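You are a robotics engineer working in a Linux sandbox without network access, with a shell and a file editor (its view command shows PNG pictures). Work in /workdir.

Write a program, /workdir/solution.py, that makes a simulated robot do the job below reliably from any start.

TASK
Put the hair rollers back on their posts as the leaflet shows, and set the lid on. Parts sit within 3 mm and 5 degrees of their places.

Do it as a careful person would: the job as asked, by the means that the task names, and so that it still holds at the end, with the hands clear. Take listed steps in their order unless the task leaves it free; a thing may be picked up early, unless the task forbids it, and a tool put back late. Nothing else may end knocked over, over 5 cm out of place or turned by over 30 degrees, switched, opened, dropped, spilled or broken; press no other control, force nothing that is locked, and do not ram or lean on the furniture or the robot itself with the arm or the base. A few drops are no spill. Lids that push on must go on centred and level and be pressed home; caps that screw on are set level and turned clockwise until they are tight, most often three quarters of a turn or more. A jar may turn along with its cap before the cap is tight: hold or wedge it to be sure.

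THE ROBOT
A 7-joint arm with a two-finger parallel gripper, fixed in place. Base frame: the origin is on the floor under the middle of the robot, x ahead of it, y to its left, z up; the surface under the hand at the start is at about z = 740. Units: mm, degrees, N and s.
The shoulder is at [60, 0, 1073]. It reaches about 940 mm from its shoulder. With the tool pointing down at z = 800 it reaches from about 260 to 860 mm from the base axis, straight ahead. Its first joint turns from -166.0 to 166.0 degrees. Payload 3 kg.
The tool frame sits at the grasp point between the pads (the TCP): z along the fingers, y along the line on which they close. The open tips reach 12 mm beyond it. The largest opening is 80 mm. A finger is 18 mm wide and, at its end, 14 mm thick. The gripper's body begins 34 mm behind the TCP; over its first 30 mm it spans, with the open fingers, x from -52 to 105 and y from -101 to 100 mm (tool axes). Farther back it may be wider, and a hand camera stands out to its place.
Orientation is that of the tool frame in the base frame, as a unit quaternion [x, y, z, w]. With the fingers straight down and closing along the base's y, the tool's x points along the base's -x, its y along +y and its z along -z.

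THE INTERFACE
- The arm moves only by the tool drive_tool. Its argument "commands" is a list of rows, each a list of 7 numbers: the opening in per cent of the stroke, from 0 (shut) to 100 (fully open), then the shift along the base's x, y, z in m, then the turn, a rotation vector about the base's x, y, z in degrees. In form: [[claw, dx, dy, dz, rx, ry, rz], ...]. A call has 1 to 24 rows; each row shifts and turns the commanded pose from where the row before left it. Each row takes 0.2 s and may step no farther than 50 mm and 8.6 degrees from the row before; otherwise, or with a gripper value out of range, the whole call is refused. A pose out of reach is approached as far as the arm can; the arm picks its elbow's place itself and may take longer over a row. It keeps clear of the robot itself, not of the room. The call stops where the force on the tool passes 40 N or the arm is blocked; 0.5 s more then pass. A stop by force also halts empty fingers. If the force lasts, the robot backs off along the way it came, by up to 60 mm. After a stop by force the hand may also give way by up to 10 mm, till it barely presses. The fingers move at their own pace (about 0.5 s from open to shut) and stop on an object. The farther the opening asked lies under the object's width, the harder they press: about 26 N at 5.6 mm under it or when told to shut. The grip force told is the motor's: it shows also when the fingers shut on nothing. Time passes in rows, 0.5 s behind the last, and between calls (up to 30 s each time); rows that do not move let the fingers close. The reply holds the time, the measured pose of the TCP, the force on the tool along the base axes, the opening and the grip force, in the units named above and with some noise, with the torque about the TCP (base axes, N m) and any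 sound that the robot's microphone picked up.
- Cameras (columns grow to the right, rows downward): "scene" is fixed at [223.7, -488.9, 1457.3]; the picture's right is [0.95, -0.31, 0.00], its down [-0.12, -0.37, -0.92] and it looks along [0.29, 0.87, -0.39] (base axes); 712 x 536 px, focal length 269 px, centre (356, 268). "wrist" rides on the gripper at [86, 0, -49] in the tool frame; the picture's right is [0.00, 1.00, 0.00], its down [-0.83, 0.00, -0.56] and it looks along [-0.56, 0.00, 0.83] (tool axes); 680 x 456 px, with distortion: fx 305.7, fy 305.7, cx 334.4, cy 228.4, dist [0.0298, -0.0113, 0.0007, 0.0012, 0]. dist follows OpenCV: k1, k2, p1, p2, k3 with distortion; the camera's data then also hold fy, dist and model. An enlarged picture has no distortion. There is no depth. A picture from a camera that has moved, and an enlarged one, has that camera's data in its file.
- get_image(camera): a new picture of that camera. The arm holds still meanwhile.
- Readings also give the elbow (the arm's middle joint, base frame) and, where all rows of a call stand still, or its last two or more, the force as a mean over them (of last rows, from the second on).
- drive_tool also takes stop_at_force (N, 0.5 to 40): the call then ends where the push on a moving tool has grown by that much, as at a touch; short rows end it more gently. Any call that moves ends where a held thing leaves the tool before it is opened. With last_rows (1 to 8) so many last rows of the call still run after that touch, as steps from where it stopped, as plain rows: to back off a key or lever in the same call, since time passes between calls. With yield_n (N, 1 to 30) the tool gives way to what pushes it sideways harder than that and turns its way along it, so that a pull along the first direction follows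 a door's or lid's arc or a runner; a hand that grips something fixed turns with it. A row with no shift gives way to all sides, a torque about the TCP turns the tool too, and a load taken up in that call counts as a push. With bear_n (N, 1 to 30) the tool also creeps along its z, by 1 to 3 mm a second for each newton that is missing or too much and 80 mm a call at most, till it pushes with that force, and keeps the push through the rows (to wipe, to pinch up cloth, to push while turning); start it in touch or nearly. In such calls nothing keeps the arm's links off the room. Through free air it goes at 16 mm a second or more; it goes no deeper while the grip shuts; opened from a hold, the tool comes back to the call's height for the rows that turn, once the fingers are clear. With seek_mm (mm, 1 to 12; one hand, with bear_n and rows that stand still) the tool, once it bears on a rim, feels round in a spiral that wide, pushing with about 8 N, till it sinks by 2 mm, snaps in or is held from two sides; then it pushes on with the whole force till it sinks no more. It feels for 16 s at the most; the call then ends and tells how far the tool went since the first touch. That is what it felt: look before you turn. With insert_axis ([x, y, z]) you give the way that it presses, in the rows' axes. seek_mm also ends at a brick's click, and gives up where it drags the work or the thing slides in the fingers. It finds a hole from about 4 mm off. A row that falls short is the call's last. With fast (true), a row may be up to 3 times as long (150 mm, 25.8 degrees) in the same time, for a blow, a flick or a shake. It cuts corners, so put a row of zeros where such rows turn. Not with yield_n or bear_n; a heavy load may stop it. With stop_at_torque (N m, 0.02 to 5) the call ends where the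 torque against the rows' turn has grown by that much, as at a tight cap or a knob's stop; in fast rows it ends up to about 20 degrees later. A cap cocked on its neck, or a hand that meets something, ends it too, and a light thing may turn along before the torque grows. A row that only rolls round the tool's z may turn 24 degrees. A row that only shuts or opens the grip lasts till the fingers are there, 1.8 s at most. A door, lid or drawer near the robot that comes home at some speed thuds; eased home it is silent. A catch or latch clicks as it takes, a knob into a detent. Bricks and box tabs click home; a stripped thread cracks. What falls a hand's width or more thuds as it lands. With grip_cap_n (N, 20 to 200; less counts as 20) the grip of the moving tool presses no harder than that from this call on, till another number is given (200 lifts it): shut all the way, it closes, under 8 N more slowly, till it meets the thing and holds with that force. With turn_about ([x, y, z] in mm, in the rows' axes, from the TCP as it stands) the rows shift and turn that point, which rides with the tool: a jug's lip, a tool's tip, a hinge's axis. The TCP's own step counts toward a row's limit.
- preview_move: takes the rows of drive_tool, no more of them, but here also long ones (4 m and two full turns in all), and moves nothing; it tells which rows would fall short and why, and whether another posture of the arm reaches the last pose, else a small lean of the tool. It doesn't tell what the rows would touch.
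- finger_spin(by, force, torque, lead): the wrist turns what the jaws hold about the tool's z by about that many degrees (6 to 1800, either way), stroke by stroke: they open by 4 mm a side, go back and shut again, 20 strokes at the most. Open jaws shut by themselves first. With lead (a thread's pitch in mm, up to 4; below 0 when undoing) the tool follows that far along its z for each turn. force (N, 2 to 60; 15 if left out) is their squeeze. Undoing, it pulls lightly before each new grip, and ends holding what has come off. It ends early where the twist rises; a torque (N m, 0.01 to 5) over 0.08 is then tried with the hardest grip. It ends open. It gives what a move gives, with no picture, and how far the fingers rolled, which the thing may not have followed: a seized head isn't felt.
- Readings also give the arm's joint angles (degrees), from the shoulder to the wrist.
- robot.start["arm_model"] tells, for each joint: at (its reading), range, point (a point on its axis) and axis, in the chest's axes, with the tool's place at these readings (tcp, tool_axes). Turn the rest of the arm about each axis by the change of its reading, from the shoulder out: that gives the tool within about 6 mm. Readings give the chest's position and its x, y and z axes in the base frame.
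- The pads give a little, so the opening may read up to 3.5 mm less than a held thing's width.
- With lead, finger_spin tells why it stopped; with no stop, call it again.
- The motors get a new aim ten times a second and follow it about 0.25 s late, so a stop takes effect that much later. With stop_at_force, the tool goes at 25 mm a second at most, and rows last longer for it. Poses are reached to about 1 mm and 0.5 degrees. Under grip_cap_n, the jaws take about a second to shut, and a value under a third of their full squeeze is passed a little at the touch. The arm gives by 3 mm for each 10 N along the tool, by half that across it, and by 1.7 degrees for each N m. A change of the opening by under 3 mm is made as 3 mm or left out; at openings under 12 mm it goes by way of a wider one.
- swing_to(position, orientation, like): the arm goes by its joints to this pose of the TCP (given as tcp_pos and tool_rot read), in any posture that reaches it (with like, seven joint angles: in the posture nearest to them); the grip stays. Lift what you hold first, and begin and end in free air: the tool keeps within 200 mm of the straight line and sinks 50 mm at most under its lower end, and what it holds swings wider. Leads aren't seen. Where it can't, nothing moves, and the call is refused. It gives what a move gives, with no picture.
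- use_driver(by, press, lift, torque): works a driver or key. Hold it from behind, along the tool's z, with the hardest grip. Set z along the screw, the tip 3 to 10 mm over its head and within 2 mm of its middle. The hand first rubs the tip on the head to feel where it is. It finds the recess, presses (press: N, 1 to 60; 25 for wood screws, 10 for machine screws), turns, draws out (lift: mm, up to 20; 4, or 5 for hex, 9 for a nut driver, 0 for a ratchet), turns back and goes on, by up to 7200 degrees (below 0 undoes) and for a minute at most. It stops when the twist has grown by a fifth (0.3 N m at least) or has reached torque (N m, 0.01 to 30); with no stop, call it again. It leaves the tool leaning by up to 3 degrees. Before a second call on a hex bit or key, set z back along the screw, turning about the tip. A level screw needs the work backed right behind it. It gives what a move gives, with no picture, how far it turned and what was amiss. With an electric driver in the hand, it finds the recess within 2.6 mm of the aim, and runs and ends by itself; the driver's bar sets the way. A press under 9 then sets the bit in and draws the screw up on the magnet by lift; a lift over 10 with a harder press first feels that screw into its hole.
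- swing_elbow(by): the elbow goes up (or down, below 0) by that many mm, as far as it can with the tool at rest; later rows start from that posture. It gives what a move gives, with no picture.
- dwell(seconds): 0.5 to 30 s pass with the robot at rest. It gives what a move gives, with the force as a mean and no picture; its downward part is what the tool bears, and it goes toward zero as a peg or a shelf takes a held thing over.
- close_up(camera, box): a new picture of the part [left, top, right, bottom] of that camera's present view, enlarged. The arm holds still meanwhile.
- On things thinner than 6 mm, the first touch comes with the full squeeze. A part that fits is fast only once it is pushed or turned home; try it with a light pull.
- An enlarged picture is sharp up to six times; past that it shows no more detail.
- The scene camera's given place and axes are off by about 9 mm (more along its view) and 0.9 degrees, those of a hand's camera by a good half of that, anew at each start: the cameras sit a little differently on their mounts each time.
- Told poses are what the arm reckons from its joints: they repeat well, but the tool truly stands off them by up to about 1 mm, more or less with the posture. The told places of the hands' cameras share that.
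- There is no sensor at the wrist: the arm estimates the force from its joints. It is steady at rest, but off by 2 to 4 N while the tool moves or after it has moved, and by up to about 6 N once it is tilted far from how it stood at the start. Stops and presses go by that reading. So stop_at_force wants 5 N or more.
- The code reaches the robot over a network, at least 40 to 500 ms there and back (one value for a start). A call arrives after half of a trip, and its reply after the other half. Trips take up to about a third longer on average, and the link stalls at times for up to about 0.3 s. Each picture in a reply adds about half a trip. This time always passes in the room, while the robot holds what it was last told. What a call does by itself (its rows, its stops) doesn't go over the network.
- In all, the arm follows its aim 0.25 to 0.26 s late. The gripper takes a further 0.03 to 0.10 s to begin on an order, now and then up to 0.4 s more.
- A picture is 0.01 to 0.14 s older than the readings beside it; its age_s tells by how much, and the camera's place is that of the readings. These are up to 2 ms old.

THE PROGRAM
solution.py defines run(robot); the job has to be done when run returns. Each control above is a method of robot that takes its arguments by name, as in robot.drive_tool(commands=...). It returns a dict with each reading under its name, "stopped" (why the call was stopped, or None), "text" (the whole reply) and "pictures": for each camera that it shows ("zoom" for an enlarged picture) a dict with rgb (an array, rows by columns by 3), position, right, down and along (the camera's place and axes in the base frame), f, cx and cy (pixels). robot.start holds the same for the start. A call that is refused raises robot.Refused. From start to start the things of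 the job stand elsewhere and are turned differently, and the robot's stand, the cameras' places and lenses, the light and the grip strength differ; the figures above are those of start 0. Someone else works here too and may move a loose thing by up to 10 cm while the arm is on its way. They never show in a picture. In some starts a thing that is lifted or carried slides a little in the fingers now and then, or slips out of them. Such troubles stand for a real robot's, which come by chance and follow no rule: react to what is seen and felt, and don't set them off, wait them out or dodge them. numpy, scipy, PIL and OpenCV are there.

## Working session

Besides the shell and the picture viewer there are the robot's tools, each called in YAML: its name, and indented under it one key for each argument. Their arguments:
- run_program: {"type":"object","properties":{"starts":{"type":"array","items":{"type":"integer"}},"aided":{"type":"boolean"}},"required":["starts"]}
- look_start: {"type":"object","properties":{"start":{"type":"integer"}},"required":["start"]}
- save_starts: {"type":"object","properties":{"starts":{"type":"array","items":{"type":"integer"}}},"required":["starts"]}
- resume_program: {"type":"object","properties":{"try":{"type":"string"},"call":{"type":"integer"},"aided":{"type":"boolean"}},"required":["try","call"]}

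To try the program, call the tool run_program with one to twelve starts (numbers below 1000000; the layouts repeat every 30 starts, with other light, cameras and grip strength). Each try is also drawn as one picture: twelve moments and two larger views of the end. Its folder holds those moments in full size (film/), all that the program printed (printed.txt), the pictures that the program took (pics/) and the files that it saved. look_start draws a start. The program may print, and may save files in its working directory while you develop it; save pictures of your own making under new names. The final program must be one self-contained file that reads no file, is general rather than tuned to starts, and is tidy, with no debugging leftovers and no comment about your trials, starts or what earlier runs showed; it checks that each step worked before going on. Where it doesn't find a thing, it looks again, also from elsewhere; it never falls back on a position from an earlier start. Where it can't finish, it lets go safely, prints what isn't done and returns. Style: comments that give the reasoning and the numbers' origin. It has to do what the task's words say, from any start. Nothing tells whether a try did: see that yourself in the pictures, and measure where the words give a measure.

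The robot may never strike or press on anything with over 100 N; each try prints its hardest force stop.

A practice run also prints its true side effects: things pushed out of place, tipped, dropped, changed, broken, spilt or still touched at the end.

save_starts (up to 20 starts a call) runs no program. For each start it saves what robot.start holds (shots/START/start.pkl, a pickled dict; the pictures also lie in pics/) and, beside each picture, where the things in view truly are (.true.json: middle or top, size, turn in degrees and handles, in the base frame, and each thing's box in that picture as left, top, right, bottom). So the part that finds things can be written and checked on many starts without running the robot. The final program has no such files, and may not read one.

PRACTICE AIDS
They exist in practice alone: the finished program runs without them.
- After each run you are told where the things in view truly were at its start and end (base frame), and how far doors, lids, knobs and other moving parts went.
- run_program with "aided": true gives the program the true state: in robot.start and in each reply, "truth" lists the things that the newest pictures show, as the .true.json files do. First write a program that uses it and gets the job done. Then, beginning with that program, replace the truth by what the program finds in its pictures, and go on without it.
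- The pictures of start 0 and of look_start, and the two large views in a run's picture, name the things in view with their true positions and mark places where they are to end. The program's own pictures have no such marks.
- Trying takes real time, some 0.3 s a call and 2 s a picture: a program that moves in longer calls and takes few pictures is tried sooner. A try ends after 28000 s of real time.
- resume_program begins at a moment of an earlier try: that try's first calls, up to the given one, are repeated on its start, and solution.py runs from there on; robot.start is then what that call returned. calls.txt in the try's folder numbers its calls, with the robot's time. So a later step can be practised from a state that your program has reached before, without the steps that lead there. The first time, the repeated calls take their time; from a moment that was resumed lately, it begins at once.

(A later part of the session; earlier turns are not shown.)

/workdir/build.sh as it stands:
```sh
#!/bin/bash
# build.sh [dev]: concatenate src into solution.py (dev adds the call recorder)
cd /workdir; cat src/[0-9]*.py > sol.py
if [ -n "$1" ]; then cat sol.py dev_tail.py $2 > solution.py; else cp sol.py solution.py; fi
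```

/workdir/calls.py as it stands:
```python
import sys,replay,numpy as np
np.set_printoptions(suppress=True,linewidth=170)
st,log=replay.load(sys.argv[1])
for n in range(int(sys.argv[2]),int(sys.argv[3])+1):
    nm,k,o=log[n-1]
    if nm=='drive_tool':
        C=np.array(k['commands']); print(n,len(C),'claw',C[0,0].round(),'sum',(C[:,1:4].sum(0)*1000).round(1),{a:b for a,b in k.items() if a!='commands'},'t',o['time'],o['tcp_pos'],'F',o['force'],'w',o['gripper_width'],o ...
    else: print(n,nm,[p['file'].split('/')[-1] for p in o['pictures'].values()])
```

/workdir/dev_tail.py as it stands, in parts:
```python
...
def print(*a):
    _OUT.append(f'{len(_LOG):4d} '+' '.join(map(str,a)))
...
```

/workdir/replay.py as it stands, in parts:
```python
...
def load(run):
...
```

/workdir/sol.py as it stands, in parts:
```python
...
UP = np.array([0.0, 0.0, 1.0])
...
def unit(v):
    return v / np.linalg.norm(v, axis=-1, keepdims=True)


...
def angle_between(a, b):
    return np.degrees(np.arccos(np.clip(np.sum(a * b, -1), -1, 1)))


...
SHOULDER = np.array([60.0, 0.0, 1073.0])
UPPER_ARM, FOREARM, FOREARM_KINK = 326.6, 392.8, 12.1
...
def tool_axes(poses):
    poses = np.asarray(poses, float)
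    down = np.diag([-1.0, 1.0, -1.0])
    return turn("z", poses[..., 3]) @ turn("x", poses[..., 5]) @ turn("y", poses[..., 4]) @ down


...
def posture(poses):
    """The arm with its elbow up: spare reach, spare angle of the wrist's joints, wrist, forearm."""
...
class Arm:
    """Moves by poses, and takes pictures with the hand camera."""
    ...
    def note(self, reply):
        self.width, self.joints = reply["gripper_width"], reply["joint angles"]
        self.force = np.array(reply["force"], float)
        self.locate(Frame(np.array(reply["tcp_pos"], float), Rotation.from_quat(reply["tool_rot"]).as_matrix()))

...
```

run_program:
  starts: [101,102,104,105,107,119,120,122]

```text
start 101: the program ran to its end; ended at 1452 s after 571 calls; force stops 0; side effects: none; picture: runs/022_start101/film.png
truly, at the start (base frame, mm): large hair roller middle [549.0, 199.0, 771.0], turned 103.0 degrees; large hair roller middle [518.0, 73.0, 771.0], turned 59.0 degrees; large hair roller middle [769.0, 296.0, 771.0], turned 92.0 degrees; large hair roller middle [871.0, 172.0, 771.0], turned 70.0 degrees; medium hair roller middle [661.0, 207.0, 771.0], turned 73.0 degrees; medium hair roller middle [801.0, 122.0, 771.0], turned 93.0 degrees; medium hair roller middle [786.0, 189.0, 771.0], turned 61.0 degrees; medium hair roller middle [706.0, 39.0, 755.0], turned 94.0 degrees; small hair roller middle [428.0, 238.0, 771.0], turned 80.0 degrees; small hair roller middle [608.0, 195.0, 771.0], turned 85.0 degrees; small hair roller middle [582.0, 80.0, 771.0], turned 62.0 degrees; small hair roller middle [692.0, 97.0, 771.0], turned 88.0 degrees; small hair roller middle [719.0, 174.0, 752.0], turned -11.0 degrees; clear lid middle [639.0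, 639.0, 789.0], turned -3.0 degrees; white pump middle [618.0, -30.0, 812.0], turned 90.0 degrees; white pump middle [680.0, -30.0, 812.0], turned 90.0 degrees
truly, at the end (base frame, mm): large hair roller middle [686.0, 465.0, 812.0], turned 118.0 degrees; large hair roller middle [686.0, 296.0, 812.0], turned -64.0 degrees; large hair roller middle [686.0, 409.0, 812.0], turned 113.0 degrees; large hair roller middle [687.0, 352.0, 812.0], turned 68.0 degrees; medium hair roller middle [657.0, 389.0, 812.0], turned -46.0 degrees; medium hair roller middle [633.0, 408.0, 812.0], turned 123.0 degrees; medium hair roller middle [633.0, 465.0, 812.0], turned 83.0 degrees; medium hair roller middle [706.0, 39.0, 755.0], turned 94.0 degrees; small hair roller middle [428.0, 238.0, 771.0], turned 80.0 degrees; small hair roller middle [608.0, 195.0, 771.0], turned 85.0 degrees; small hair roller middle [582.0, 80.0, 771.0], turned 62.0 degrees; small hair roller middle [692.0, 97.0, 771.0], turned 88.0 degrees; small hair roller middle [719.0, 174.0, 752.0], turned -11.0 degrees; clear lid middle [639.0, 639.0, 789.0], turned -3.0 degrees; roller heater middle [635.0, 380.0, 784.0], turned -90.0 degrees; screw collar middle [524.0, -20.0, 748.0], turned 90.0 degrees
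1037 s;   50 Setback: the fingers closed to 0.0 mm, on a part that is 37 mm wi |  108 Setback: PROBE drop 2 at [-99. -33. 185.] |  262 Setback: PROBE drop 6 at [ 38. -71. 185.] |  305 Setback: the hand can't get at a roller |  349 Setback: the hand can't get at a roller |  393 Setback: the hand can't get at a roller |  437 Setback: the hand can't get at a roller |  481 Setback: the hand can't get at a roller |  525 Setback: the hand can't get at a roller |  569 Setback: the hand can't get at a roller |  571 Not done: 7 of the rollers are not on their posts. |  571 Not done: the lid is not on.

start 102: the program ran to its end; ended at 1442 s after 597 calls; force stops 0; side effects: none; picture: runs/022_start102/film.png
truly, at the start (base frame, mm): large hair roller middle [481.0, 336.0, 771.0], turned 116.0 degrees; large hair roller middle [436.0, 218.0, 771.0], turned 81.0 degrees; large hair roller middle [768.0, 346.0, 771.0], turned 76.0 degrees; large hair roller middle [663.0, 261.0, 771.0], turned 94.0 degrees; medium hair roller middle [606.0, 193.0, 771.0], turned 58.0 degrees; medium hair roller middle [792.0, 179.0, 771.0], turned 57.0 degrees; medium hair roller middle [781.0, 278.0, 771.0], turned 69.0 degrees; medium hair roller middle [778.0, 101.0, 755.0], turned 83.0 degrees; small hair roller middle [544.0, 205.0, 771.0], turned -158.0 degrees; small hair roller middle [592.0, 247.0, 771.0], turned 70.0 degrees; small hair roller middle [595.0, 84.0, 771.0], turned 87.0 degrees; small hair roller middle [677.0, 183.0, 771.0], turned 121.0 degrees; small hair roller middle [728.0, 217.0, 752.0], turned 7.0 degrees; clear lid middle [623.0, 702.0, 789.0], turned 2.0 degrees; white pump middle [618.0, 20.0, 812.0], turned 90.0 degrees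; screw collar middle [524.0, 30.0, 748.0], turned 90.0 degrees
truly, at the end (base frame, mm): large hair roller middle [687.0, 514.0, 812.0], turned 104.0 degrees; large hair roller middle [686.0, 459.0, 812.0], turned 96.0 degrees; large hair roller middle [685.0, 346.0, 812.0], turned -15.0 degrees; large hair roller middle [687.0, 402.0, 812.0], turned 80.0 degrees; medium hair roller middle [634.0, 458.0, 812.0], turned 50.0 degrees; medium hair roller middle [633.0, 514.0, 812.0], turned 78.0 degrees; medium hair roller middle [634.0, 402.0, 812.0], turned 177.0 degrees; medium hair roller middle [633.0, 346.0, 812.0], turned 174.0 degrees; small hair roller middle [585.0, 520.0, 812.0], turned -143.0 degrees; small hair roller middle [584.0, 475.0, 812.0], turned 148.0 degrees; small hair roller middle [586.0, 430.0, 812.0], turned 170.0 degrees; small hair roller middle [585.0, 385.0, 812.0], turned 116.0 degrees; small hair roller middle [585.0, 340.0, 812.0], turned -169.0 degrees; clear lid middle [623.0, 702.0, 789.0], turned 2.0 degrees; roller heater middle [635.0, 430.0, 784.0], turned -90.0 degrees; screw collar middle [524.0, 30.0, 748.0], turned 90.0 degrees
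1124 s;   26 Setback: the arm did not get where it was sent (stopped in row 5: |  148 Setback: PROBE drop 5 at [  87. -112.  185.] |  200 Setback: the arm did not get where it was sent (stopped in row 4: |  340 Setback: the arm did not get where it was sent (stopped in row 4: |  449 Setback: PROBE drop 9 at [-98.  -3. 185.] |  597 Done: the rollers are on their posts and the lid is on.

start 104: the program ran to its end; ended at 1241 s after 555 calls; force stops 0; side effects: none; picture: runs/022_start104/film.png
truly, at the start (base frame, mm): large hair roller middle [534.0, 229.0, 771.0], turned 102.0 degrees; large hair roller middle [539.0, 89.0, 771.0], turned 61.0 degrees; large hair roller middle [653.0, 239.0, 771.0], turned 109.0 degrees; large hair roller middle [784.0, 176.0, 771.0], turned 87.0 degrees; medium hair roller middle [594.0, 158.0, 771.0], turned 96.0 degrees; medium hair roller middle [663.0, 93.0, 771.0], turned 112.0 degrees; medium hair roller middle [771.0, 288.0, 771.0], turned 65.0 degrees; medium hair roller middle [867.0, 148.0, 755.0], turned 101.0 degrees; small hair roller middle [494.0, 149.0, 771.0], turned 149.0 degrees; small hair roller middle [499.0, 308.0, 771.0], turned 82.0 degrees; small hair roller middle [602.0, 98.0, 771.0], turned 100.0 degrees; small hair roller middle [650.0, 175.0, 771.0], turned 70.0 degrees; small hair roller middle [732.0, 176.0, 752.0], turned 7.0 degrees; clear lid middle [594.0, 689.0, 789.0], turned 5.0 degrees; white pump middle [618.0, 20.0, 812.0], turned 90.0 degrees; screw collar middle [524.0, 30.0, 748.0], turned 90.0 degrees
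truly, at the end (base frame, mm): large hair roller middle [687.0, 458.0, 812.0], turned 125.0 degrees; large hair roller middle [686.0, 346.0, 812.0], turned -172.0 degrees; large hair roller middle [686.0, 402.0, 812.0], turned 123.0 degrees; large hair roller middle [686.0, 514.0, 812.0], turned 110.0 degrees; medium hair roller middle [633.0, 401.0, 812.0], turned -52.0 degrees; medium hair roller middle [633.0, 459.0, 812.0], turned -143.0 degrees; medium hair roller middle [633.0, 514.0, 812.0], turned 80.0 degrees; medium hair roller middle [632.0, 347.0, 812.0], turned 173.0 degrees; small hair roller middle [585.0, 431.0, 812.0], turned -144.0 degrees; small hair roller middle [586.0, 475.0, 812.0], turned 156.0 degrees; small hair roller middle [584.0, 385.0, 812.0], turned -171.0 degrees; small hair roller middle [585.0, 521.0, 812.0], turned 93.0 degrees; small hair roller middle [659.0, 427.0, 812.0], turned -52.0 degrees; clear lid middle [594.0, 689.0, 789.0], turned 5.0 degrees; roller heater middle [635.0, 430.0, 784.0], turned -90.0 degrees; screw collar middle [524.0, 30.0, 748.0], turned 90.0 degrees
1064 s;   40 Setback: PROBE drop 1 at [ -77. -105.  185.] |  154 Setback: PROBE drop 5 at [ 66. -19. 185.] |  417 Setback: PROBE drop 12 at [-30.   6. 185.] |  437 Setback: the hand can't get at a roller |  456 Setback: the hand can't get at a roller |  476 Setback: the hand can't get at a roller |  495 Setback: the hand can't get at a roller |  515 Setback: the hand can't get at a roller |  534 Setback: the hand can't get at a roller |  554 Setback: the hand can't get at a roller |  555 Not done: 1 of the rollers are not on their posts. |  555 Not done: the lid is not on.

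start 105: the program ran to its end; ended at 1030 s after 472 calls; force stops 0; side effects: none; picture: runs/022_start105/film.png
truly, at the start (base frame, mm): large hair roller middle [436.0, 323.0, 771.0], turned 73.0 degrees; large hair roller middle [415.0, 229.0, 771.0], turned 102.0 degrees; large hair roller middle [674.0, 292.0, 771.0], turned 88.0 degrees; large hair roller middle [783.0, 360.0, 771.0], turned 106.0 degrees; medium hair roller middle [509.0, 294.0, 771.0], turned 83.0 degrees; medium hair roller middle [587.0, 249.0, 771.0], turned 94.0 degrees; medium hair roller middle [774.0, 432.0, 771.0], turned 107.0 degrees; medium hair roller middle [751.0, 172.0, 755.0], turned 61.0 degrees; small hair roller middle [542.0, 231.0, 771.0], turned 83.0 degrees; small hair roller middle [492.0, 350.0, 771.0], turned 61.0 degrees; small hair roller middle [601.0, 199.0, 771.0], turned 68.0 degrees; small hair roller middle [782.0, 237.0, 771.0], turned 88.0 degrees; small hair roller middle [729.0, 268.0, 752.0], turned 1.0 degrees; clear lid middle [573.0, 741.0, 789.0], turned 3.0 degrees; white pump middle [618.0, 70.0, 812.0], turned 90.0 degrees; screw collar middle [524.0, 80.0, 748.0], turned 90.0 degrees
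truly, at the end (base frame, mm): large hair roller middle [687.0, 396.0, 812.0], turned 81.0 degrees; large hair roller middle [687.0, 452.0, 812.0], turned 117.0 degrees; large hair roller middle [687.0, 508.0, 812.0], turned 103.0 degrees; large hair roller middle [686.0, 564.0, 812.0], turned -72.0 degrees; medium hair roller middle [633.0, 564.0, 812.0], turned 68.0 degrees; medium hair roller middle [634.0, 396.0, 812.0], turned 145.0 degrees; medium hair roller middle [632.0, 509.0, 812.0], turned -125.0 degrees; medium hair roller middle [633.0, 453.0, 812.0], turned 165.0 degrees; small hair roller middle [585.0, 525.0, 812.0], turned 173.0 degrees; small hair roller middle [585.0, 570.0, 812.0], turned 62.0 degrees; small hair roller middle [585.0, 435.0, 812.0], turned -35.0 degrees; small hair roller middle [585.0, 480.0, 812.0], turned 162.0 degrees; small hair roller middle [586.0, 390.0, 812.0], turned -171.0 degrees; clear lid middle [573.0, 741.0, 789.0], turned 3.0 degrees; roller heater middle [635.0, 480.0, 784.0], turned -90.0 degrees; screw collar middle [524.0, 80.0, 748.0], turned 90.0 degrees
909 s;   27 Setback: PROBE drop 0 at [ 21. -38. 185.] |  148 Setback: PROBE drop 5 at [-59.  -6. 185.] |  356 Setback: PROBE drop 11 at [ -76. -110.  185.] |  472 Done: the rollers are on their posts and the lid is on.

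start 107: the program ran to its end; ended at 955 s after 413 calls; force stops 0; side effects: none; picture: runs/022_start107/film.png
truly, at the start (base frame, mm): large hair roller middle [227.0, 457.0, 771.0], turned -154.0 degrees; large hair roller middle [365.0, 441.0, 771.0], turned -145.0 degrees; large hair roller middle [253.0, 666.0, 771.0], turned 168.0 degrees; large hair roller middle [323.0, 781.0, 771.0], turned -158.0 degrees; medium hair roller middle [250.0, 548.0, 771.0], turned -148.0 degrees; medium hair roller middle [427.0, 654.0, 771.0], turned -172.0 degrees; medium hair roller middle [156.0, 799.0, 771.0], turned -163.0 degrees; medium hair roller middle [403.0, 761.0, 755.0], turned -173.0 degrees; small hair roller middle [328.0, 573.0, 771.0], turned 142.0 degrees; small hair roller middle [135.0, 478.0, 771.0], turned 170.0 degrees; small hair roller middle [400.0, 502.0, 771.0], turned 168.0 degrees; small hair roller middle [317.0, 665.0, 771.0], turned -145.0 degrees; small hair roller middle [290.0, 721.0, 752.0], turned 81.0 degrees; clear lid middle [-185.0, 633.0, 789.0], turned 80.0 degrees; screw collar middle [470.0, 524.0, 748.0], turned 180.0 degrees; white pump middle [480.0, 618.0, 812.0], turned 180.0 degrees
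truly, at the end (base frame, mm): large hair roller middle [-14.0, 686.0, 812.0], turned -131.0 degrees; large hair roller middle [-135.0, 800.0, 758.0], turned 89.0 degrees; large hair roller middle [43.0, 686.0, 812.0], turned -110.0 degrees; large hair roller middle [99.0, 687.0, 812.0], turned 173.0 degrees; medium hair roller middle [250.0, 548.0, 771.0], turned -148.0 degrees; medium hair roller middle [427.0, 654.0, 771.0], turned -172.0 degrees; medium hair roller middle [156.0, 799.0, 771.0], turned -163.0 degrees; medium hair roller middle [403.0, 761.0, 755.0], turned -173.0 degrees; small hair roller middle [328.0, 573.0, 771.0], turned 142.0 degrees; small hair roller middle [135.0, 478.0, 771.0], turned 170.0 degrees; small hair roller middle [400.0, 502.0, 771.0], turned 168.0 degrees; small hair roller middle [317.0, 665.0, 771.0], turned -145.0 degrees; small hair roller middle [290.0, 721.0, 752.0], turned 81.0 degrees; clear lid middle [-185.0, 633.0, 789.0], turned 80.0 degrees; roller heater middle [70.0, 635.0, 784.0], turned 0.0 degrees; screw collar middle [470.0, 524.0, 748.0], turned 180.0 degrees
709 s;   40 Setback: PROBE drop 1 at [ 73.  78. 185.] |  109 Setback: the hand can't get at a roller |  143 Setback: the hand can't get at a roller |  183 Setback: the hand can't get at a roller |  223 Setback: the hand can't get at a roller |  263 Setback: the hand can't get at a roller |  306 Setback: the hand can't get at a roller |  340 Setback: the hand can't get at a roller |  374 Setback: the hand can't get at a roller |  412 Setback: the hand can't get at a roller |  413 Not done: 10 of the rollers are not on their posts. |  413 Not done: the lid is not on.

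start 119: the program ran to its end; ended at 1425 s after 636 calls; force stops 0; side effects: none; picture: runs/022_start119/film.png
truly, at the start (base frame, mm): large hair roller middle [514.0, 163.0, 771.0], turned 120.0 degrees; large hair roller middle [453.0, 92.0, 771.0], turned 120.0 degrees; large hair roller middle [772.0, 242.0, 771.0], turned 74.0 degrees; large hair roller middle [836.0, 62.0, 771.0], turned 98.0 degrees; medium hair roller middle [650.0, 148.0, 771.0], turned 68.0 degrees; medium hair roller middle [672.0, -19.0, 771.0], turned 88.0 degrees; medium hair roller middle [778.0, 168.0, 771.0], turned 110.0 degrees; medium hair roller middle [743.0, -23.0, 755.0], turned 100.0 degrees; small hair roller middle [527.0, 50.0, 771.0], turned 134.0 degrees; small hair roller middle [572.0, 105.0, 771.0], turned 90.0 degrees; small hair roller middle [492.0, 1.0, 771.0], turned 85.0 degrees; small hair roller middle [615.0, 73.0, 771.0], turned 104.0 degrees; small hair roller middle [717.0, 105.0, 752.0], turned 12.0 degrees; clear lid middle [682.0, 567.0, 789.0], turned 0.0 degrees; white pump middle [618.0, -80.0, 812.0], turned 90.0 degrees; screw collar middle [524.0, -70.0, 748.0], turned 90.0 degrees
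truly, at the end (base frame, mm): large hair roller middle [686.0, 246.0, 812.0], turned 36.0 degrees; large hair roller middle [687.0, 414.0, 812.0], turned 143.0 degrees; large hair roller middle [686.0, 302.0, 812.0], turned 97.0 degrees; large hair roller middle [687.0, 358.0, 812.0], turned 136.0 degrees; medium hair roller middle [633.0, 358.0, 812.0], turned 53.0 degrees; medium hair roller middle [632.0, 302.0, 812.0], turned -44.0 degrees; medium hair roller middle [633.0, 414.0, 812.0], turned 133.0 degrees; medium hair roller middle [633.0, 246.0, 812.0], turned -151.0 degrees; small hair roller middle [585.0, 330.0, 812.0], turned -143.0 degrees; small hair roller middle [585.0, 285.0, 812.0], turned 119.0 degrees; small hair roller middle [585.0, 375.0, 812.0], turned -162.0 degrees; small hair roller middle [585.0, 420.0, 812.0], turned 134.0 degrees; small hair roller middle [517.0, 468.0, 752.0], turned 166.0 degrees; clear lid middle [654.0, 626.0, 789.0], turned 0.0 degrees; roller heater middle [635.0, 330.0, 784.0], turned -90.0 degrees; screw collar middle [524.0, -70.0, 748.0], turned 90.0 degrees
1118 s;   40 Setback: PROBE drop 1 at [-68.  60. 185.] |  119 Setback: the arm did not get where it was sent (stopped in row 6: |  229 Setback: PROBE drop 6 at [-63. -14. 185.] |  457 Setback: PROBE drop 12 at [-108.   98.  185.] |  482 Setback: the fingers met something on their way down |  509 Setback: the fingers met something on their way down |  536 Setback: the fingers met something on their way down |  569 Setback: the fingers met something on their way down |  602 Setback: the fingers met something on their way down |  635 Setback: the fingers met something on their way down |  636 Not done: 1 of the rollers are not on their posts. |  636 Not done: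 the lid is not on.

start 120: the program ran to its end; ended at 1038 s after 459 calls; force stops 0; side effects: none; picture: runs/022_start120/film.png
truly, at the start (base frame, mm): large hair roller middle [431.0, 187.0, 771.0], turned 70.0 degrees; large hair roller middle [421.0, 106.0, 771.0], turned 81.0 degrees; large hair roller middle [783.0, 251.0, 771.0], turned 91.0 degrees; large hair roller middle [919.0, 133.0, 771.0], turned 117.0 degrees; medium hair roller middle [527.0, 161.0, 771.0], turned 72.0 degrees; medium hair roller middle [697.0, -3.0, 771.0], turned 77.0 degrees; medium hair roller middle [785.0, 188.0, 771.0], turned 118.0 degrees; medium hair roller middle [846.0, 86.0, 755.0], turned 80.0 degrees; small hair roller middle [510.0, 76.0, 771.0], turned 99.0 degrees; small hair roller middle [664.0, 161.0, 771.0], turned 93.0 degrees; small hair roller middle [559.0, 87.0, 771.0], turned 99.0 degrees; small hair roller middle [674.0, 109.0, 771.0], turned 59.0 degrees; small hair roller middle [732.0, 81.0, 752.0], turned -18.0 degrees; clear lid middle [536.0, 593.0, 789.0], turned 6.0 degrees; white pump middle [618.0, -80.0, 812.0], turned 90.0 degrees; screw collar middle [524.0, -70.0, 748.0], turned 90.0 degrees
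truly, at the end (base frame, mm): large hair roller middle [687.0, 246.0, 812.0], turned -36.0 degrees; large hair roller middle [686.0, 413.0, 812.0], turned 98.0 degrees; large hair roller middle [686.0, 358.0, 812.0], turned 107.0 degrees; large hair roller middle [686.0, 301.0, 812.0], turned 170.0 degrees; medium hair roller middle [633.0, 359.0, 812.0], turned 117.0 degrees; medium hair roller middle [633.0, 302.0, 812.0], turned -172.0 degrees; medium hair roller middle [633.0, 414.0, 812.0], turned 142.0 degrees; medium hair roller middle [633.0, 247.0, 812.0], turned 173.0 degrees; small hair roller middle [585.0, 420.0, 812.0], turned 129.0 degrees; small hair roller middle [585.0, 285.0, 812.0], turned 81.0 degrees; small hair roller middle [585.0, 375.0, 812.0], turned -155.0 degrees; small hair roller middle [586.0, 330.0, 812.0], turned 179.0 degrees; small hair roller middle [585.0, 240.0, 812.0], turned -141.0 degrees; clear lid middle [536.0, 593.0, 789.0], turned 6.0 degrees; roller heater middle [635.0, 330.0, 784.0], turned -90.0 degrees; screw collar middle [524.0, -70.0, 748.0], turned 90.0 degrees
897 s;   40 Setback: PROBE drop 1 at [ 42.  70. 185.] |  192 Setback: PROBE drop 5 at [-25. -27. 185.] |  422 Setback: PROBE drop 12 at [-77.  36. 185.] |  459 Done: the rollers are on their posts and the lid is on.

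start 122: the program ran to its end; ended at 937 s after 414 calls; force stops 0; side effects: none; picture: runs/022_start122/film.png
truly, at the start (base frame, mm): large hair roller middle [539.0, 210.0, 771.0], turned 102.0 degrees; large hair roller middle [468.0, 25.0, 771.0], turned 125.0 degrees; large hair roller middle [650.0, 178.0, 771.0], turned 92.0 degrees; large hair roller middle [801.0, 142.0, 771.0], turned 91.0 degrees; medium hair roller middle [589.0, 117.0, 771.0], turned 79.0 degrees; medium hair roller middle [696.0, 71.0, 771.0], turned 99.0 degrees; medium hair roller middle [795.0, 281.0, 771.0], turned 107.0 degrees; medium hair roller middle [832.0, 58.0, 755.0], turned 117.0 degrees; small hair roller middle [487.0, 133.0, 771.0], turned 55.0 degrees; small hair roller middle [481.0, 235.0, 771.0], turned 108.0 degrees; small hair roller middle [560.0, 58.0, 771.0], turned 10.0 degrees; small hair roller middle [638.0, 112.0, 771.0], turned 83.0 degrees; small hair roller middle [724.0, 172.0, 752.0], turned -19.0 degrees; clear lid middle [519.0, 613.0, 789.0], turned -1.0 degrees; pump spout middle [528.0, -232.0, 751.0], turned -15.0 degrees; screw collar middle [524.0, -152.0, 748.0], turned 90.0 degrees
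truly, at the end (base frame, mm): large hair roller middle [686.0, 353.0, 812.0], turned 124.0 degrees; large hair roller middle [686.0, 297.0, 812.0], turned 153.0 degrees; large hair roller middle [687.0, 464.0, 812.0], turned 107.0 degrees; large hair roller middle [686.0, 409.0, 812.0], turned 128.0 degrees; medium hair roller middle [632.0, 464.0, 812.0], turned 110.0 degrees; medium hair roller middle [414.0, 351.0, 755.0], turned -180.0 degrees; medium hair roller middle [633.0, 408.0, 812.0], turned 122.0 degrees; medium hair roller middle [385.0, 51.0, 771.0], turned 135.0 degrees; small hair roller middle [487.0, 133.0, 771.0], turned 55.0 degrees; small hair roller middle [481.0, 235.0, 771.0], turned 108.0 degrees; small hair roller middle [552.0, 41.0, 771.0], turned -11.0 degrees; small hair roller middle [638.0, 112.0, 771.0], turned 83.0 degrees; small hair roller middle [724.0, 172.0, 752.0], turned -19.0 degrees; clear lid middle [519.0, 613.0, 789.0], turned -1.0 degrees; screw collar middle [524.0, -20.0, 748.0], turned 90.0 degrees; white pump middle [618.0, -30.0, 812.0], turned 90.0 degrees
^^^^^^^^^^^^^^^^^^^^^^^^^^^^^^^^^^^^^^^^^^^^^^^^^^^^^^^^^^^^^^^^^^^^^^^^^^^^
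  File "solution.py", line 1508, in move
    raise Setback(f"the arm did not get where it was sent ({stopped or np.round(miss)})")
<run_path>.Setback: the arm did not get where it was sent ([  9. 209.  54.  11.  11.   0.])

865 s;   67 Setback: PROBE drop 3 at [ 52.  84. 185.] |  175 Setback: the roller does not go down on its post |  247 Setback: PROBE drop 5 at [ -4. -89. 185.] |  349 Setback: the arm did not get where it was sent ([ 8. 34. 45. 79.  |  403 Setback: the arm did not get where it was sent ([ 0.  0. 65.  6.  |  405 Setback: the arm did not get where it was sent ([252. 314.  52.   |  407 Setback: the arm did not get where it was sent ([244. 304.  50.   |  409 Setback: the arm did not get where it was sent ([237. 297.  48.   |  411 Setback: the arm did not get where it was sent ([230. 288.  45.   |  413 Setback: the arm did not get where it was sent ([227. 285.  44.   | Traceback (most recent call last):
  File "solution.py", line 2184, in
```

```bash
cd /workdir; sed -n '/^ 24[0-9] /,$p' runs/022_start122/out.txt | cut -c1-170 | head -40; tail -12 runs/022_start122/out.txt | cut -c1-150
```

```text
 241  take medium [696.  70. 774.] [0. 0. 1.] True [696.  70. 797. -60.   0.   0.] 1
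 247 Setback: PROBE drop 5 at [ -4. -89. 185.]
 260   refit [ 0.3  0.2 -0. ] 0.0 0.77
 268   anyhow small [552.   40.2 772.9] [ 0. -0.  1.] 0.95 0.94
 275   anyhow small [725.  171.  754.5] [0.32 0.95 0.  ] 1.0 1.0
 282   anyhow medium [591.8  81.4 757.6] [-0.16 -0.99 -0.  ] 0.99 1.0
 292   anyhow medium [832.3  57.3 757.4] [0.89 0.45 0.02] 0.96 1.0
 294   stock [0, 1, 2, 3, 4] [('s', [552.0, 40.0, 773.0], [0.0, -0.0, 1.0], True), ('s', [725.0, 171.0, 754.0], [-0.3, -0.9, -0.0], True), ('m', [592.0, 81.0, 758.0], [0.
 296  take medium [795. 280. 774.] [0. 0. 1.] True [795. 280. 797.  22. -10.   0.] 2
 302   load 31.5 foot [ 0.8  0.  -0.1] top [-0.1  0.   0.1] 0.94
 302   heater [-0.1 -0.4 -0. ] 0.7
 304   mount 5 [633. 407. 838.  37. -10.   0.] 1.8
 309  take medium [592.  81. 758.] [0.2 1.  0. ] True [592.  81. 758.  73. -10.   0.] 11
 315   load 31.1 foot [1.2 0.  1.1] top [ 0.8  0.  -1.5] 0.73
 317   load 31.1 foot [1.2 0.  1.4] top [ 0.7  0.  -1.9] 0.86
 318   down [415. 350. 758.  90. -10.   0.] 2.0 [415.1 351.1 757.6] [0. 1. 0.]
 328   anyhow medium [414.9 350.6 757.4] [0. 1. 0.] 0.98 0.97
 331  take medium [832.  57. 757.] [0.9 0.4 0. ] True [832.  57. 757. -63. -10.   0.] 8
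 337   load 61.9 foot [ 0.5  0.1 -0.6] top [ 0.5  0.1 -0.6] 0.73
 339   load 61.9 foot [ 0.4  0.  -0.6] top [ 0.4  0.  -0.6] 0.73
 340   down [385.  80. 759.  22.   0.  -0.] 1.7 [385.7  80.5 757.3] [-0.38  0.92  0.  ]
 349 Setback: the arm did not get where it was sent ([ 8. 34. 45. 79.  0.  0.])
 362   refit [ 0.   0.2 -0. ] 0.0 0.78
 370   anyhow small [724.8 170.7 754.2] [0.33 0.95 0.01] 1.0 1.0
 377   anyhow medium [382.8  79.  756.7] [-0.38  0.92 -0.02] 1.0 0.94
 386   anyhow medium [414.8 350.5 757.5] [-0. -1. -0.] 1.0 0.99
 386   stock [0, 1, 2, 3, 4, 5] [('s', [725.0, 171.0, 754.0], [-0.3, -0.9, -0.0], True), ('m', [383.0, 79.0, 757.0], [-0.4, 0.9, -0.0], True), ('m', [415.0, 351.0, 758.0]
 388  take medium [383.  79. 757.] [-0.4  0.9 -0. ] True [375.  98. 759. 112.  45.   0.] 7
 394   load 31.5 foot [-0.3  0.1 -0.6] top [-0.5  0.1 -0.5] 0.88
 398   load 31.5 foot [-0.6  0.1 -0.8] top [-0.7  0.1 -0.6] 0.77
 399   down [383.  48. 795.  45. -46.  -0.] 0.9 [385.2  50.4 771.7] [-0.  0.  1.]
 403 Setback: the arm did not get where it was sent ([ 0.  0. 65.  6.  7.  0.])
 405 Setback: the arm did not get where it was sent ([252. 314.  52.  13.  18.   0.])
 407 Setback: the arm did not get where it was sent ([244. 304.  50.  13.  18.   0.])
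 409 Setback: the arm did not get where it was sent ([237. 297.  48.  12.  19.   1.])
 411 Setback: the arm did not get where it was sent ([230. 288.  45.  12.  20.   1.])
 413 Setback: the arm did not get where it was sent ([227. 285.  44.  12.  20.   1.])
Traceback (most recent call last):
  File "solution.py", line 2184, in run
    try: body(rec)
  File "solution.py", line 2139, in withdraw
    self.travel(np.r_[bench.site.outer([-230, -80, 250]), wound_yaws(bench.site.origin, [bench.site.yaw])[0], 0, 0])
    ~~~~~~~~~~~^^^^^^^^^^^^^^^^^^^^^^^^^^^^^^^^^^^^^^^^^^^^^^^^^^^^^^^^^^^^^^^^^^^^^^^^^^^^^^^^^^^^^^^^^^^^^^^^^^^^^
  File "solution.py", line 1596, in travel
    self.arm.move(route(self.bench, self.arm.pose, goal, height, width, load), 40.0 if load is None else 30.0)
    ~~~~~~~~~~~~~^^^^^^^^^^^^^^^^^^^^^^^^^^^^^^^^^^^^^^^^^^^^^^^^^^^^^^^^^^^^^^^^^^^^^^^^^^^^^^^^^^^^^^^^^^^^^
  File "solution.py", line 1508, in move
    raise Setback(f"the arm did not get where it was sent ({stopped or np.round(miss)})")
<run_path>.Setback: the arm did not get where it was sent ([  9. 209.  54.  11.  11.   0.])
```

```bash
cd /workdir; python - <<'E'
import replay,numpy as np
st,log=replay.load('022_start122')
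for n in range(340,351):
    nm,k,o=log[n-1]
    if nm=='drive_tool': print(n,len(k['commands']),o['tcp_pos'],np.round(o['joint angles']).tolist(),o['elbow'],(o['stopped'] or '')[:80])
print(log[348][2]['text'][:900])
E
```

```text
340 6 [385.4, 80.4, 757.4] [11.0, 17.0, -0.0, 164.0, -12.0, -1.0, 0.0] [230.0, 33.2, 1350.1] stopped in row 6: the force on the tool changed by as much as was asked; the com
341 2 [385.4, 80.3, 757.4] [11.0, 17.0, -0.0, 164.0, -12.0, -1.0, 0.0] [230.0, 33.2, 1350.1] 
342 7 [385.1, 80.6, 822.5] [1.0, 1.0, 13.0, 167.0, -0.0, 12.0, -9.0] [143.9, 20.1, 1388.0] 
344 8 [422.9, 89.2, 891.3] [-1.0, -5.0, 15.0, 154.0, 2.0, 42.0, -1.0] [110.1, 20.8, 1394.9] 
346 16 [360.8, 98.9, 882.5] [-12.0, -22.0, 42.0, 174.0, 14.0, 20.0, 56.0] [12.0, 66.9, 1389.0] 
348 24 [364.4, 85.7, 927.6] [-15.0, -37.0, 45.0, 174.0, 39.0, 32.0, 5.0] [-65.0, 93.0, 1360.1] 
349 4 [364.3, 85.5, 927.5] [-14.0, -37.0, 44.0, 174.0, 38.0, 32.0, 3.0] [-64.0, 91.0, 1361.0] 
350 2 [364.2, 85.3, 927.5] [-14.0, -37.0, 44.0, 174.0, 38.0, 32.0, 3.0] [-64.0, 91.0, 1361.0] 
time: 808.1
tcp_pos: [364.3, 85.5, 927.5]
tool_rot: [0.089, 0.992, -0.008, 0.087]
force: [0.1, 1.1, 0.9]
torque: [-0.08, -0.18, -0.22]
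gripper_width: 79.8
grasp_force: 0.0
joint angles: [-14.2, -36.9, 44.3, 173.8, 38.5, 31.5, 3.2]
elbow: [-64.0, 91.0, 1361.0]
out of reach, approached as far as the arm can: row 1 (row 1: the arm would meet the robot's body; short by 1.0 mm and 3.0 degrees)
joints allow a turn about the tool's z of: [0.0, -210.0]
chest position: [-0.0, 0.1, 1073.0]
chest axes: [[1.0, 0.0, -0.0001], [0.0, 1.0, -0.0001], [0.0001, 0.0001, 1.0]]
```

```bash
cd /workdir; ./build.sh dev; cat > t_joint.py <<'E'
import glob,pickle,numpy as np
from sol import *
np.set_printoptions(suppress=True,linewidth=170)
D=[]
for f in sorted(glob.glob('runs/0[12][92]*/log.pkl')):
    st,log=pickle.load(open(f,'rb'))
    if not log or len(log[0])!=3: continue
    a=Arm.__new__(Arm)
    for n,(nm,k,o) in enumerate(log,1):
        if 'joint angles' in o:
            a.note(o); D.append([*a.pose,*a.joints,'out of reach' in o['text'],int(f.split('start')[1].split('/')[0]),n])
D=np.array(D); pickle.dump(D,open('v/joints.pkl','wb'))
print([j['range'] for j in st['arm_model']['joints']] if 'joints' in st['arm_model'] else str(st['arm_model'])[:600])
sp,sa,w,fa=posture(D[:,:6]); span=UPPER_ARM+FOREARM-sp
J=D[:,6:13]
for lo in range(180,420,20):
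    m=(span>=lo)&(span<lo+20)
    if m.any(): print(lo,m.sum(),'j4',J[m,3].min().round(),J[m,3].max().round(),'j6',J[m,5].min().round(),J[m,5].max().round(),'j3',np.abs(J[m,2]).max().round(),'short',int(D[m,13].sum()))
m=D[:,13]>0
for d,s,a in list(zip(D[m],span[m],sa[m]))[:14]: print(d[14:],d[:6].round(),d[6:13].round(),s.round(),a.round())
print(m.sum(),len(D))
E
python t_joint.py; python - <<'E'
import sys; sys.path.insert(0,'/workdir')
import replay
st,log=replay.load('022_start122')
for n in (400,401,402,403,404): print(n,[l[:170] for l in log[n-1][2]['text'].split('\n') if 'reach' in l or 'joint ang' in l or 'tcp_pos' in l])
E
```

```text
{'at': [-14.95, -24.61, -13.35, 138.73, -5.94, 65.37, -24.43], 'range': [[-164.0, 164.0], [-99.0, 99.0], [-164.0, 164.0], [6.0, 174.0], [-164.0, 164.0], [-33.0, 179.0], [-209.0, 119.0]], 'point': [[60.0, 0.0, 0.0], [60.0, 0.0, 0.0], [-67.1, 33.9, 287.3], [-1.5, -3.3, 320.7], [343.4, -170.7, 235.6], [343.4, -170.7, 235.6], [423.5, -207.2, 128.6]], 'axis': [[0.0, 0.0, 1.0], [0.258, 0.9662, 0.0], [-0.4023, 0.1074, 0.9092], [0.4538, 0.8859, 0.0961], [0.8269, -0.3784, -0.4161], [0.4169, 0.9089, 0.002], [0.0015, 0.0015, -1.0]], 'slides': [False, False, False, False, False, False, False], 'tcp': [423
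200 14 j4 142.0 174.0 j6 -33.0 50.0 j3 135.0 short 2
220 18 j4 138.0 172.0 j6 -33.0 47.0 j3 100.0 short 4
240 26 j4 136.0 167.0 j6 -33.0 44.0 j3 132.0 short 3
260 22 j4 156.0 165.0 j6 -1.0 44.0 j3 84.0 short 0
280 39 j4 153.0 161.0 j6 10.0 49.0 j3 135.0 short 0
300 53 j4 149.0 158.0 j6 5.0 42.0 j3 125.0 short 0
320 105 j4 146.0 155.0 j6 6.0 64.0 j3 133.0 short 0
340 91 j4 138.0 151.0 j6 10.0 59.0 j3 132.0 short 0
360 103 j4 135.0 149.0 j6 -10.0 57.0 j3 128.0 short 0
380 133 j4 129.0 147.0 j6 -16.0 69.0 j3 133.0 short 0
400 136 j4 127.0 142.0 j6 -2.0 63.0 j3 136.0 short 0
[122. 348.] [364.  86. 928. -12. -10.   0.] [-15. -37.  45. 174.  39.  32.   5.] 203.0 50.0
[122. 349.] [364.  86. 928. -10. -10.  -0.] [-14. -37.  44. 174.  38.  32.   3.] 202.0 50.0
[122. 403.] [384.  50. 927.  13.  -7.   0.] [ 100.   -9.  -87.  141.  164.  -33. -167.] 220.0 51.0
[122. 405.] [390.  56. 928.  13.  -8.   0.] [ 104.   -9.  -89.  141.  164.  -33. -166.] 224.0 50.0
[122. 407.] [398.  66. 930.  13.  -8.  -0.] [ 111.   -9.  -94.  139.  162.  -33. -162.] 232.0 50.0
[122. 409.] [404.  73. 932.  12.  -9.  -1.] [ 118.   -8. -100.  138.  164.  -33. -162.] 238.0 49.0
[122. 411.] [412.  82. 936.  12. -10.  -1.] [ 123.   -7. -104.  137.  164.  -32. -161.] 243.0 48.0
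[122. 413.] [415.  85. 936.  12. -10.  -1.] [ 125.   -8. -105.  136.  162.  -33. -159.] 248.0 48.0
[122. 414.] [415.  91. 938.  11. -11.  -0.] [ 125.   -7. -104.  136.  163.  -33. -158.] 248.0 48.0
9 4779
400 ['tcp_pos: [382.6, 48.1, 792.7]', 'joint angles: [31.4, 10.3, -31.3, 165.9, 128.7, 46.9, -169.9]']
401 ['tcp_pos: [382.7, 48.2, 857.7]', 'joint angles: [31.1, -9.8, -31.0, 169.7, 120.5, 30.9, -161.5]']
402 []
403 ['tcp_pos: [384.0, 49.6, 926.8]', 'joint angles: [100.4, -9.0, -86.7, 141.4, 163.9, -32.9, -166.7]', 'out of reach, approached as far as the arm can: row 13 (row 13: joint 5, 6 at its end (1 is at the shoulder); short by 1.0 mm and 4.0 degrees)']
404 ['tcp_pos: [383.9, 49.5, 926.6]', 'joint angles: [100.4, -9.1, -86.6, 141.5, 163.8, -32.9, -166.7]']
```

```bash
cd /workdir; cat > t_joint2.py <<'E'
import pickle,numpy as np
from sol import *
np.set_printoptions(suppress=True,linewidth=170)
D=pickle.load(open('v/joints.pkl','rb')); J=D[:,6:13]
sp,sa,w,fa=posture(D[:,:6]); span=UPPER_ARM+FOREARM-sp
al=tool_axes(D[:,:6])[...,2]; side=unit(np.cross(UP,w-SHOULDER)); d=np.cross(side,fa)
j5=np.degrees(np.arctan2(np.sum(al*side,1),np.sum(al*d,1))); bend=angle_between(fa,al)
for lo in range(0,180,15):
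    m=(np.abs(j5)>=lo)&(np.abs(j5)<lo+15)
    if m.any(): print(lo,m.sum(),'|j5| pct',np.percentile(np.abs(J[m,4]),[5,50,95,100]).round(),'bend',np.percentile(bend[m],[0,50]).round(),'j6',np.percentile(J[m,5],[0,50]).round(), 'span',span[m].min().round())
m=(np.abs(J[:,4])>95)&(D[:,14]!=122)
for d,a,b,s in list(zip(D[m],j5[m],bend[m],span[m]))[::max(1,m.sum()//10)]: print(d[14:],d[:6].round(),d[6:13].round(),a.round(),b.round(),s.round())
print(np.percentile(J[:,1],[0,1,50,99,100]), np.percentile(J[:,6],[0,1,50,99,100]))
E
python t_joint2.py; sed -n '1,12p' runs/022_start122/out.txt | cut -c1-170; grep -h "posts" runs/0{19,22}*/out.txt | sed 's/.*)\] //' | cut -c1-90
```

```text
0 4093 |j5| pct [  2.  16.  47. 164.] bend [23. 71.] j6 [-33.  50.] span 202.0
15 301 |j5| pct [ 7. 30. 54. 80.] bend [25. 78.] j6 [ 7. 58.] span 292.0
30 103 |j5| pct [ 3. 32. 65. 77.] bend [36. 76.] j6 [ 8. 54.] span 271.0
45 76 |j5| pct [  6.  49.  89. 104.] bend [23. 55.] j6 [-3. 42.] span 264.0
60 103 |j5| pct [  1.  65. 107. 120.] bend [18. 38.] j6 [-10.   4.] span 175.0
75 59 |j5| pct [  6. 109. 117. 123.] bend [23. 31.] j6 [-16.  25.] span 213.0
90 31 |j5| pct [116. 120. 124. 138.] bend [18. 31.] j6 [22. 37.] span 200.0
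105 11 |j5| pct [119. 126. 140. 141.] bend [19. 31.] j6 [29. 42.] span 221.0
120 2 |j5| pct [143. 143. 143. 143.] bend [22. 22.] j6 [33. 33.] span 346.0
[2. 4.] [384. 400. 755.  90. -30.  -0.] [  26.   36.   28.  127.  104.    5. -148.] 61.0 21.0 409.0
[ 38. 203.] [384. 129. 792.  60. -45.  -0.] [  12.   11.    0.  161.  126.   40. -171.] 106.0 30.0 257.0
[ 47. 166.] [281. 443. 793. 105. -46.   0.] [  32.   26.   26.  136.  114.   25. -161.] 89.0 30.0 377.0
[ 59. 142.] [414. 208. 818.  75. -45.   0.] [  35.   11.  -11.  153.  112.   39. -157.] 88.0 33.0 296.0
[102. 413.] [383.  98. 791.  60. -44.  -0.] [  36.   11.  -27.  162.  120.   44. -167.] 99.0 32.0 249.0
[104. 268.] [386. 249. 816.  75. -49.  -0.] [  24.   11.    6.  154.  124.   39. -165.] 103.0 31.0 293.0
[105. 292.] [387. 478. 792. 105. -44.  -0.] [ -92.  -39.  141.  124.  107.   53. -138.] 71.0 36.0 453.0
[105. 452.] [595. 235. 792.  75. -46.  -0.] [-124.  -41.  140.  123.  108.   58. -139.] 72.0 40.0 460.0
[119. 310.] [414. 329. 792.  90. -46.  -0.] [  60.   24.  -24.  140.  111.   46. -153.] 85.0 35.0 369.0
[120. 119.] [385.  59. 863.  60. -40.   0.] [ -21.  -10.   25.  168.   98.   36. -146.] 69.0 35.0 207.0
[120. 400.] [671.  75. 802. 135.  45.  -0.] [-14.  38.  28. 117. -99.  50. -45.] -66.0 41.0 485.0
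[-73.7   -56.632  35.6    71.2    82.5  ] [-189.  -166.6    3.3   97.5  119. ]
  16   refit [3.6 0.1 0. ] 0.2 0.92
  16 posts [np.float32(8.8), np.float32(3.4)] [635.5 380.1 742.8] [ 0.63  2.27  2.64  0.24 -0.04 -0.21] 0.12513770272239222
  21  take large [651. 177. 774.] [0. 0. 1.] True [651. 177. 797.  15.   0.   0.] 0
  27   load 37.0 foot [ 1.2  0.1 -0.1] top [-0.2  0.1 -0.1] 1.0
  27   heater [ 0.2 -0.1  0. ] 0.94
  29   mount 0 [687. 464. 837.  38.   0.  -0.] 2.1
  34  take large [802. 141. 774.] [0. 0. 1.] True [802. 141. 797.   7.   0.   0.] 0
  40   load 37.8 foot [ 1.   0.1 -0.3] top [-0.2  0.1 -0.3] 0.93
  40   heater [-0.2  0.2  0. ] 0.76
  42   mount 1 [687. 408. 838.  45.  -0.  -0.] 1.8
  47  take large [540. 210. 774.] [0. 0. 1.] True [540. 210. 797.  23.   0.   0.] 0
  53   load 36.5 foot [ 1.   0.  -0.1] top [-0.1  0.  -0.1] 0.93
[635.  330.3 740.1] [ 8.95 -2.87  3.84  0.13 -0.44 -0.06] 0.09713164668951234
 143 Not done: 10 of the rollers are not on their posts.
[635.3 430.3 740.2] [ 3.21 -2.52 -4.21 -0.23 -0.21 -0.15] 0.05241919943190154
  10 Not done: 13 of the rollers are not on their posts.
[635.5 480.4 739.3] [-7.03  0.16 -1.73 -0.25 -0.09 -0.24] 0.1275852144177556
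 397 Done: the rollers are on their posts and the lid is on.
[ 69.9 634.7 740.1] [ 4.14  2.02 -1.4   0.18 -0.36 -0.12] 0.0818447567377723
 538 Not done: 4 of the rollers are not on their posts.
[635.6 330.5 740.1] [ 0.22 -4.04 -4.78  0.    0.31 -0.32] 0.14446654516558094
 426 Done: the rollers are on their posts and the lid is on.
[635.3 329.5 739.4] [ 1.25 -0.83  3.5  -0.33 -0.2  -0.12] 0.11982786908241326
 384 Done: the rollers are on their posts and the lid is on.
[634.5 330.2 740.8] [-2.69 -2.79 -6.13  0.02 -0.14 -0.31] 0.16656803662233888
 463 Done: the rollers are on their posts and the lid is on.
[633.5 381.2 740.1] [ 2.87  5.79  7.58 -0.06  0.05 -0.37] 0.10196307850142564
 571 Not done: 7 of the rollers are not on their posts.
[634.4 429.6 738.2] [ 4.74 -5.99  3.28  0.51 -0.25 -0.07] 0.15868783300188577
 597 Done: the rollers are on their posts and the lid is on.
[634.9 430.6 739.1] [ -0.88   1.47 -12.52  -0.15  -0.37   0.25] 0.07310359342449554
 555 Not done: 1 of the rollers are not on their posts.
[635.9 479.2 737.8] [-1.1   0.49  2.53  0.44  0.3   0.46] 0.10353018015865581
 472 Done: the rollers are on their posts and the lid is on.
[ 70.3 634.6 740.2] [ 4.1  -3.61  2.98 -0.21 -0.23 -0.18] 0.0704193520825189
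 413 Not done: 10 of the rollers are not on their posts.
[634. 330. 740.] [ 2.71 -2.09 -4.92 -0.12 -0.45 -0.04] 0.21047894780373722
 636 Not done: 1 of the rollers are not on their posts.
[634.8 330.  740.4] [-0.01 -1.86 -7.8   0.41 -0.15  0.01] 0.08248763054377267
 459 Done: the rollers are on their posts and the lid is on.
[635.5 380.1 742.8] [ 0.63  2.27  2.64  0.24 -0.04 -0.21] 0.12513770272239222
```

```bash
cd /workdir; sed -n '/^ 457 /,/^ 510 /p' runs/022_start119/out.txt | cut -c1-200; python calls.py 022_start119 478 484 | cut -c1-260; grep -h "anyhow" runs/022*/out.txt | awk '{print $(NF-1), $NF}' | sort -n | head -12 | tr '\n' ';'; grep -c anyhow runs/022*/out.txt | tr '\n' ' '; grep -h "stray" runs/022*/out.txt | wc -l
```

```text
 457 Setback: PROBE drop 12 at [-108.   98.  185.]
 470   refit [-0.3  0.4  0. ] 0.0 0.68
 477   anyhow small [516.4 467.6 751.9] [-0.24 -0.97 -0.01] 0.99 1.0
 477   stock [0, 1, 2, 3, 4, 5, 6, 7, 8, 9, 10, 11] [('s', [516.0, 468.0, 752.0], [0.2, 1.0, 0.0], True)] 1
 480  take small [516. 468. 752.] [0.2 1.  0. ] True [516. 468. 755. -14. -20.   0.] 11
 482 Setback: the fingers met something on their way down
 497   refit [0.1 0.  0. ] 0.0 0.7
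 504   anyhow small [516.3 467.7 751.9] [-0.24 -0.97 -0.01] 0.99 1.0
 504   stock [0, 1, 2, 3, 4, 5, 6, 7, 8, 9, 10, 11] [('s', [516.0, 468.0, 752.0], [0.2, 1.0, 0.0], True)] 1
 507  take small [516. 468. 752.] [0.2 1.  0. ] True [516. 468. 755. -14. -20.   0.] 11
 509 Setback: the fingers met something on their way down
 524   refit [-0.1 -0.1 -0. ] -0.0 0.69
 531   anyhow small [516.4 467.6 752.1] [-0.24 -0.97 -0.01] 0.99 1.0
 531   stock [0, 1, 2, 3, 4, 5, 6, 7, 8, 9, 10, 11] [('s', [516.0, 468.0, 752.0], [0.2, 1.0, 0.0], True)] 1
 534  take small [516. 468. 752.] [0.2 1.  0. ] True [516. 468. 756. -14. -20.   0.] 11
 536 Setback: the fingers met something on their way down
 551   refit [ 0. -0.  0.] 0.0 0.69
 558   anyhow small [516.4 467.7 751.9] [-0.24 -0.97 -0.01] 0.99 1.0
 564   stock [0, 1, 2, 3, 4, 5, 6, 7, 8, 9, 10, 11] [('s', [516.0, 468.0, 752.0], [0.2, 1.0, 0.0], True)] 1
 567  take small [516. 468. 752.] [0.2 1.  0. ] True [516. 468. 755. -14. -20.   0.] 11
 569 Setback: the fingers met something on their way down
 584   refit [ 0.   0.1 -0. ] 0.0 0.69
 591   anyhow small [516.2 467.6 752. ] [0.24 0.97 0.01] 0.99 1.0
 597   stock [0, 1, 2, 3, 4, 5, 6, 7, 8, 9, 10, 11] [('s', [516.0, 468.0, 752.0], [0.2, 1.0, 0.0], True)] 1
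 600  take small [516. 468. 752.] [0.2 1.  0. ] True [516. 468. 756. -14. -20.   0.] 11
 602 Setback: the fingers met something on their way down
 617   refit [ 0.2 -0.1  0. ] -0.0 0.7
 624   anyhow small [516.2 467.5 752.2] [0.24 0.97 0.01] 0.99 1.0
 630   stock [0, 1, 2, 3, 4, 5, 6, 7, 8, 9, 10, 11] [('s', [516.0, 468.0, 752.0], [0.2, 1.0, 0.0], True)] 1
 633  take small [516. 468. 752.] [0.2 1.  0. ] True [516. 468. 756. -14. -20.   0.] 11
 635 Setback: the fingers met something on their way down
 636 Not done: 1 of the rollers are not on their posts.
 636 Not done: the lid is not on.
478 24 claw 100.0 sum [-3.4 26.4 48.2] {} t 1078.3 [516.6, 464.8, 924.9] F [-2.0, -0.2, 0.8] w 79.4 0.1 
479 6 claw 100.0 sum [  -0.3    2.4 -104.6] {} t 1080.1 [515.2, 466.9, 820.3] F [-0.2, -0.8, -0.1] w 79.4 0.0 
480 get_image ['531_wrist.png']
481 3 claw 92.0 sum [  1.    0.2 -19.2] {} t 1082.2 [516.6, 468.0, 800.5] F [0.2, 1.2, 0.6] w 73.5 0.1 
482 10 claw 92.0 sum [ -0.2  -0.4 -45.1] {'stop_at_force': 8.0} t 1084.2 [516.9, 467.3, 781.8] F [-0.7, -0.1, 0.4] w 73.5 0.0 stopped in row 7: the force on the tool changed by as much as was asked; the commanded pose now lies on the row's line, as far along a
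483 2 claw 92.0 sum [0. 0. 0.] {} t 1085.2 [516.8, 468.1, 782.3] F [-2.4, -1.7, 2.0] w 73.5 0.1 
484 2 claw 99.0 sum [0. 0. 0.] {} t 1086.4 [516.6, 468.5, 781.9] F [-0.8, -1.5, 1.5] w 79.4 0.0 
0.35 0.98;0.52 0.69;0.53 0.69;0.54 0.72;0.55 0.71;0.56 0.7;0.56 0.72;0.59 0.75;0.65 1.0;0.7 0.76;0.71 0.78;0.73 0.76;runs/022_start101/out.txt:29 runs/022_start102/out.txt:18 runs/022_start104/out.txt:16 runs/022_start105/out.txt:11 runs/022_start107/out.txt:27 runs/022_start119/out.txt:17 runs/022_start120/out.txt:11 runs/022_start122/out.txt:16 4
```

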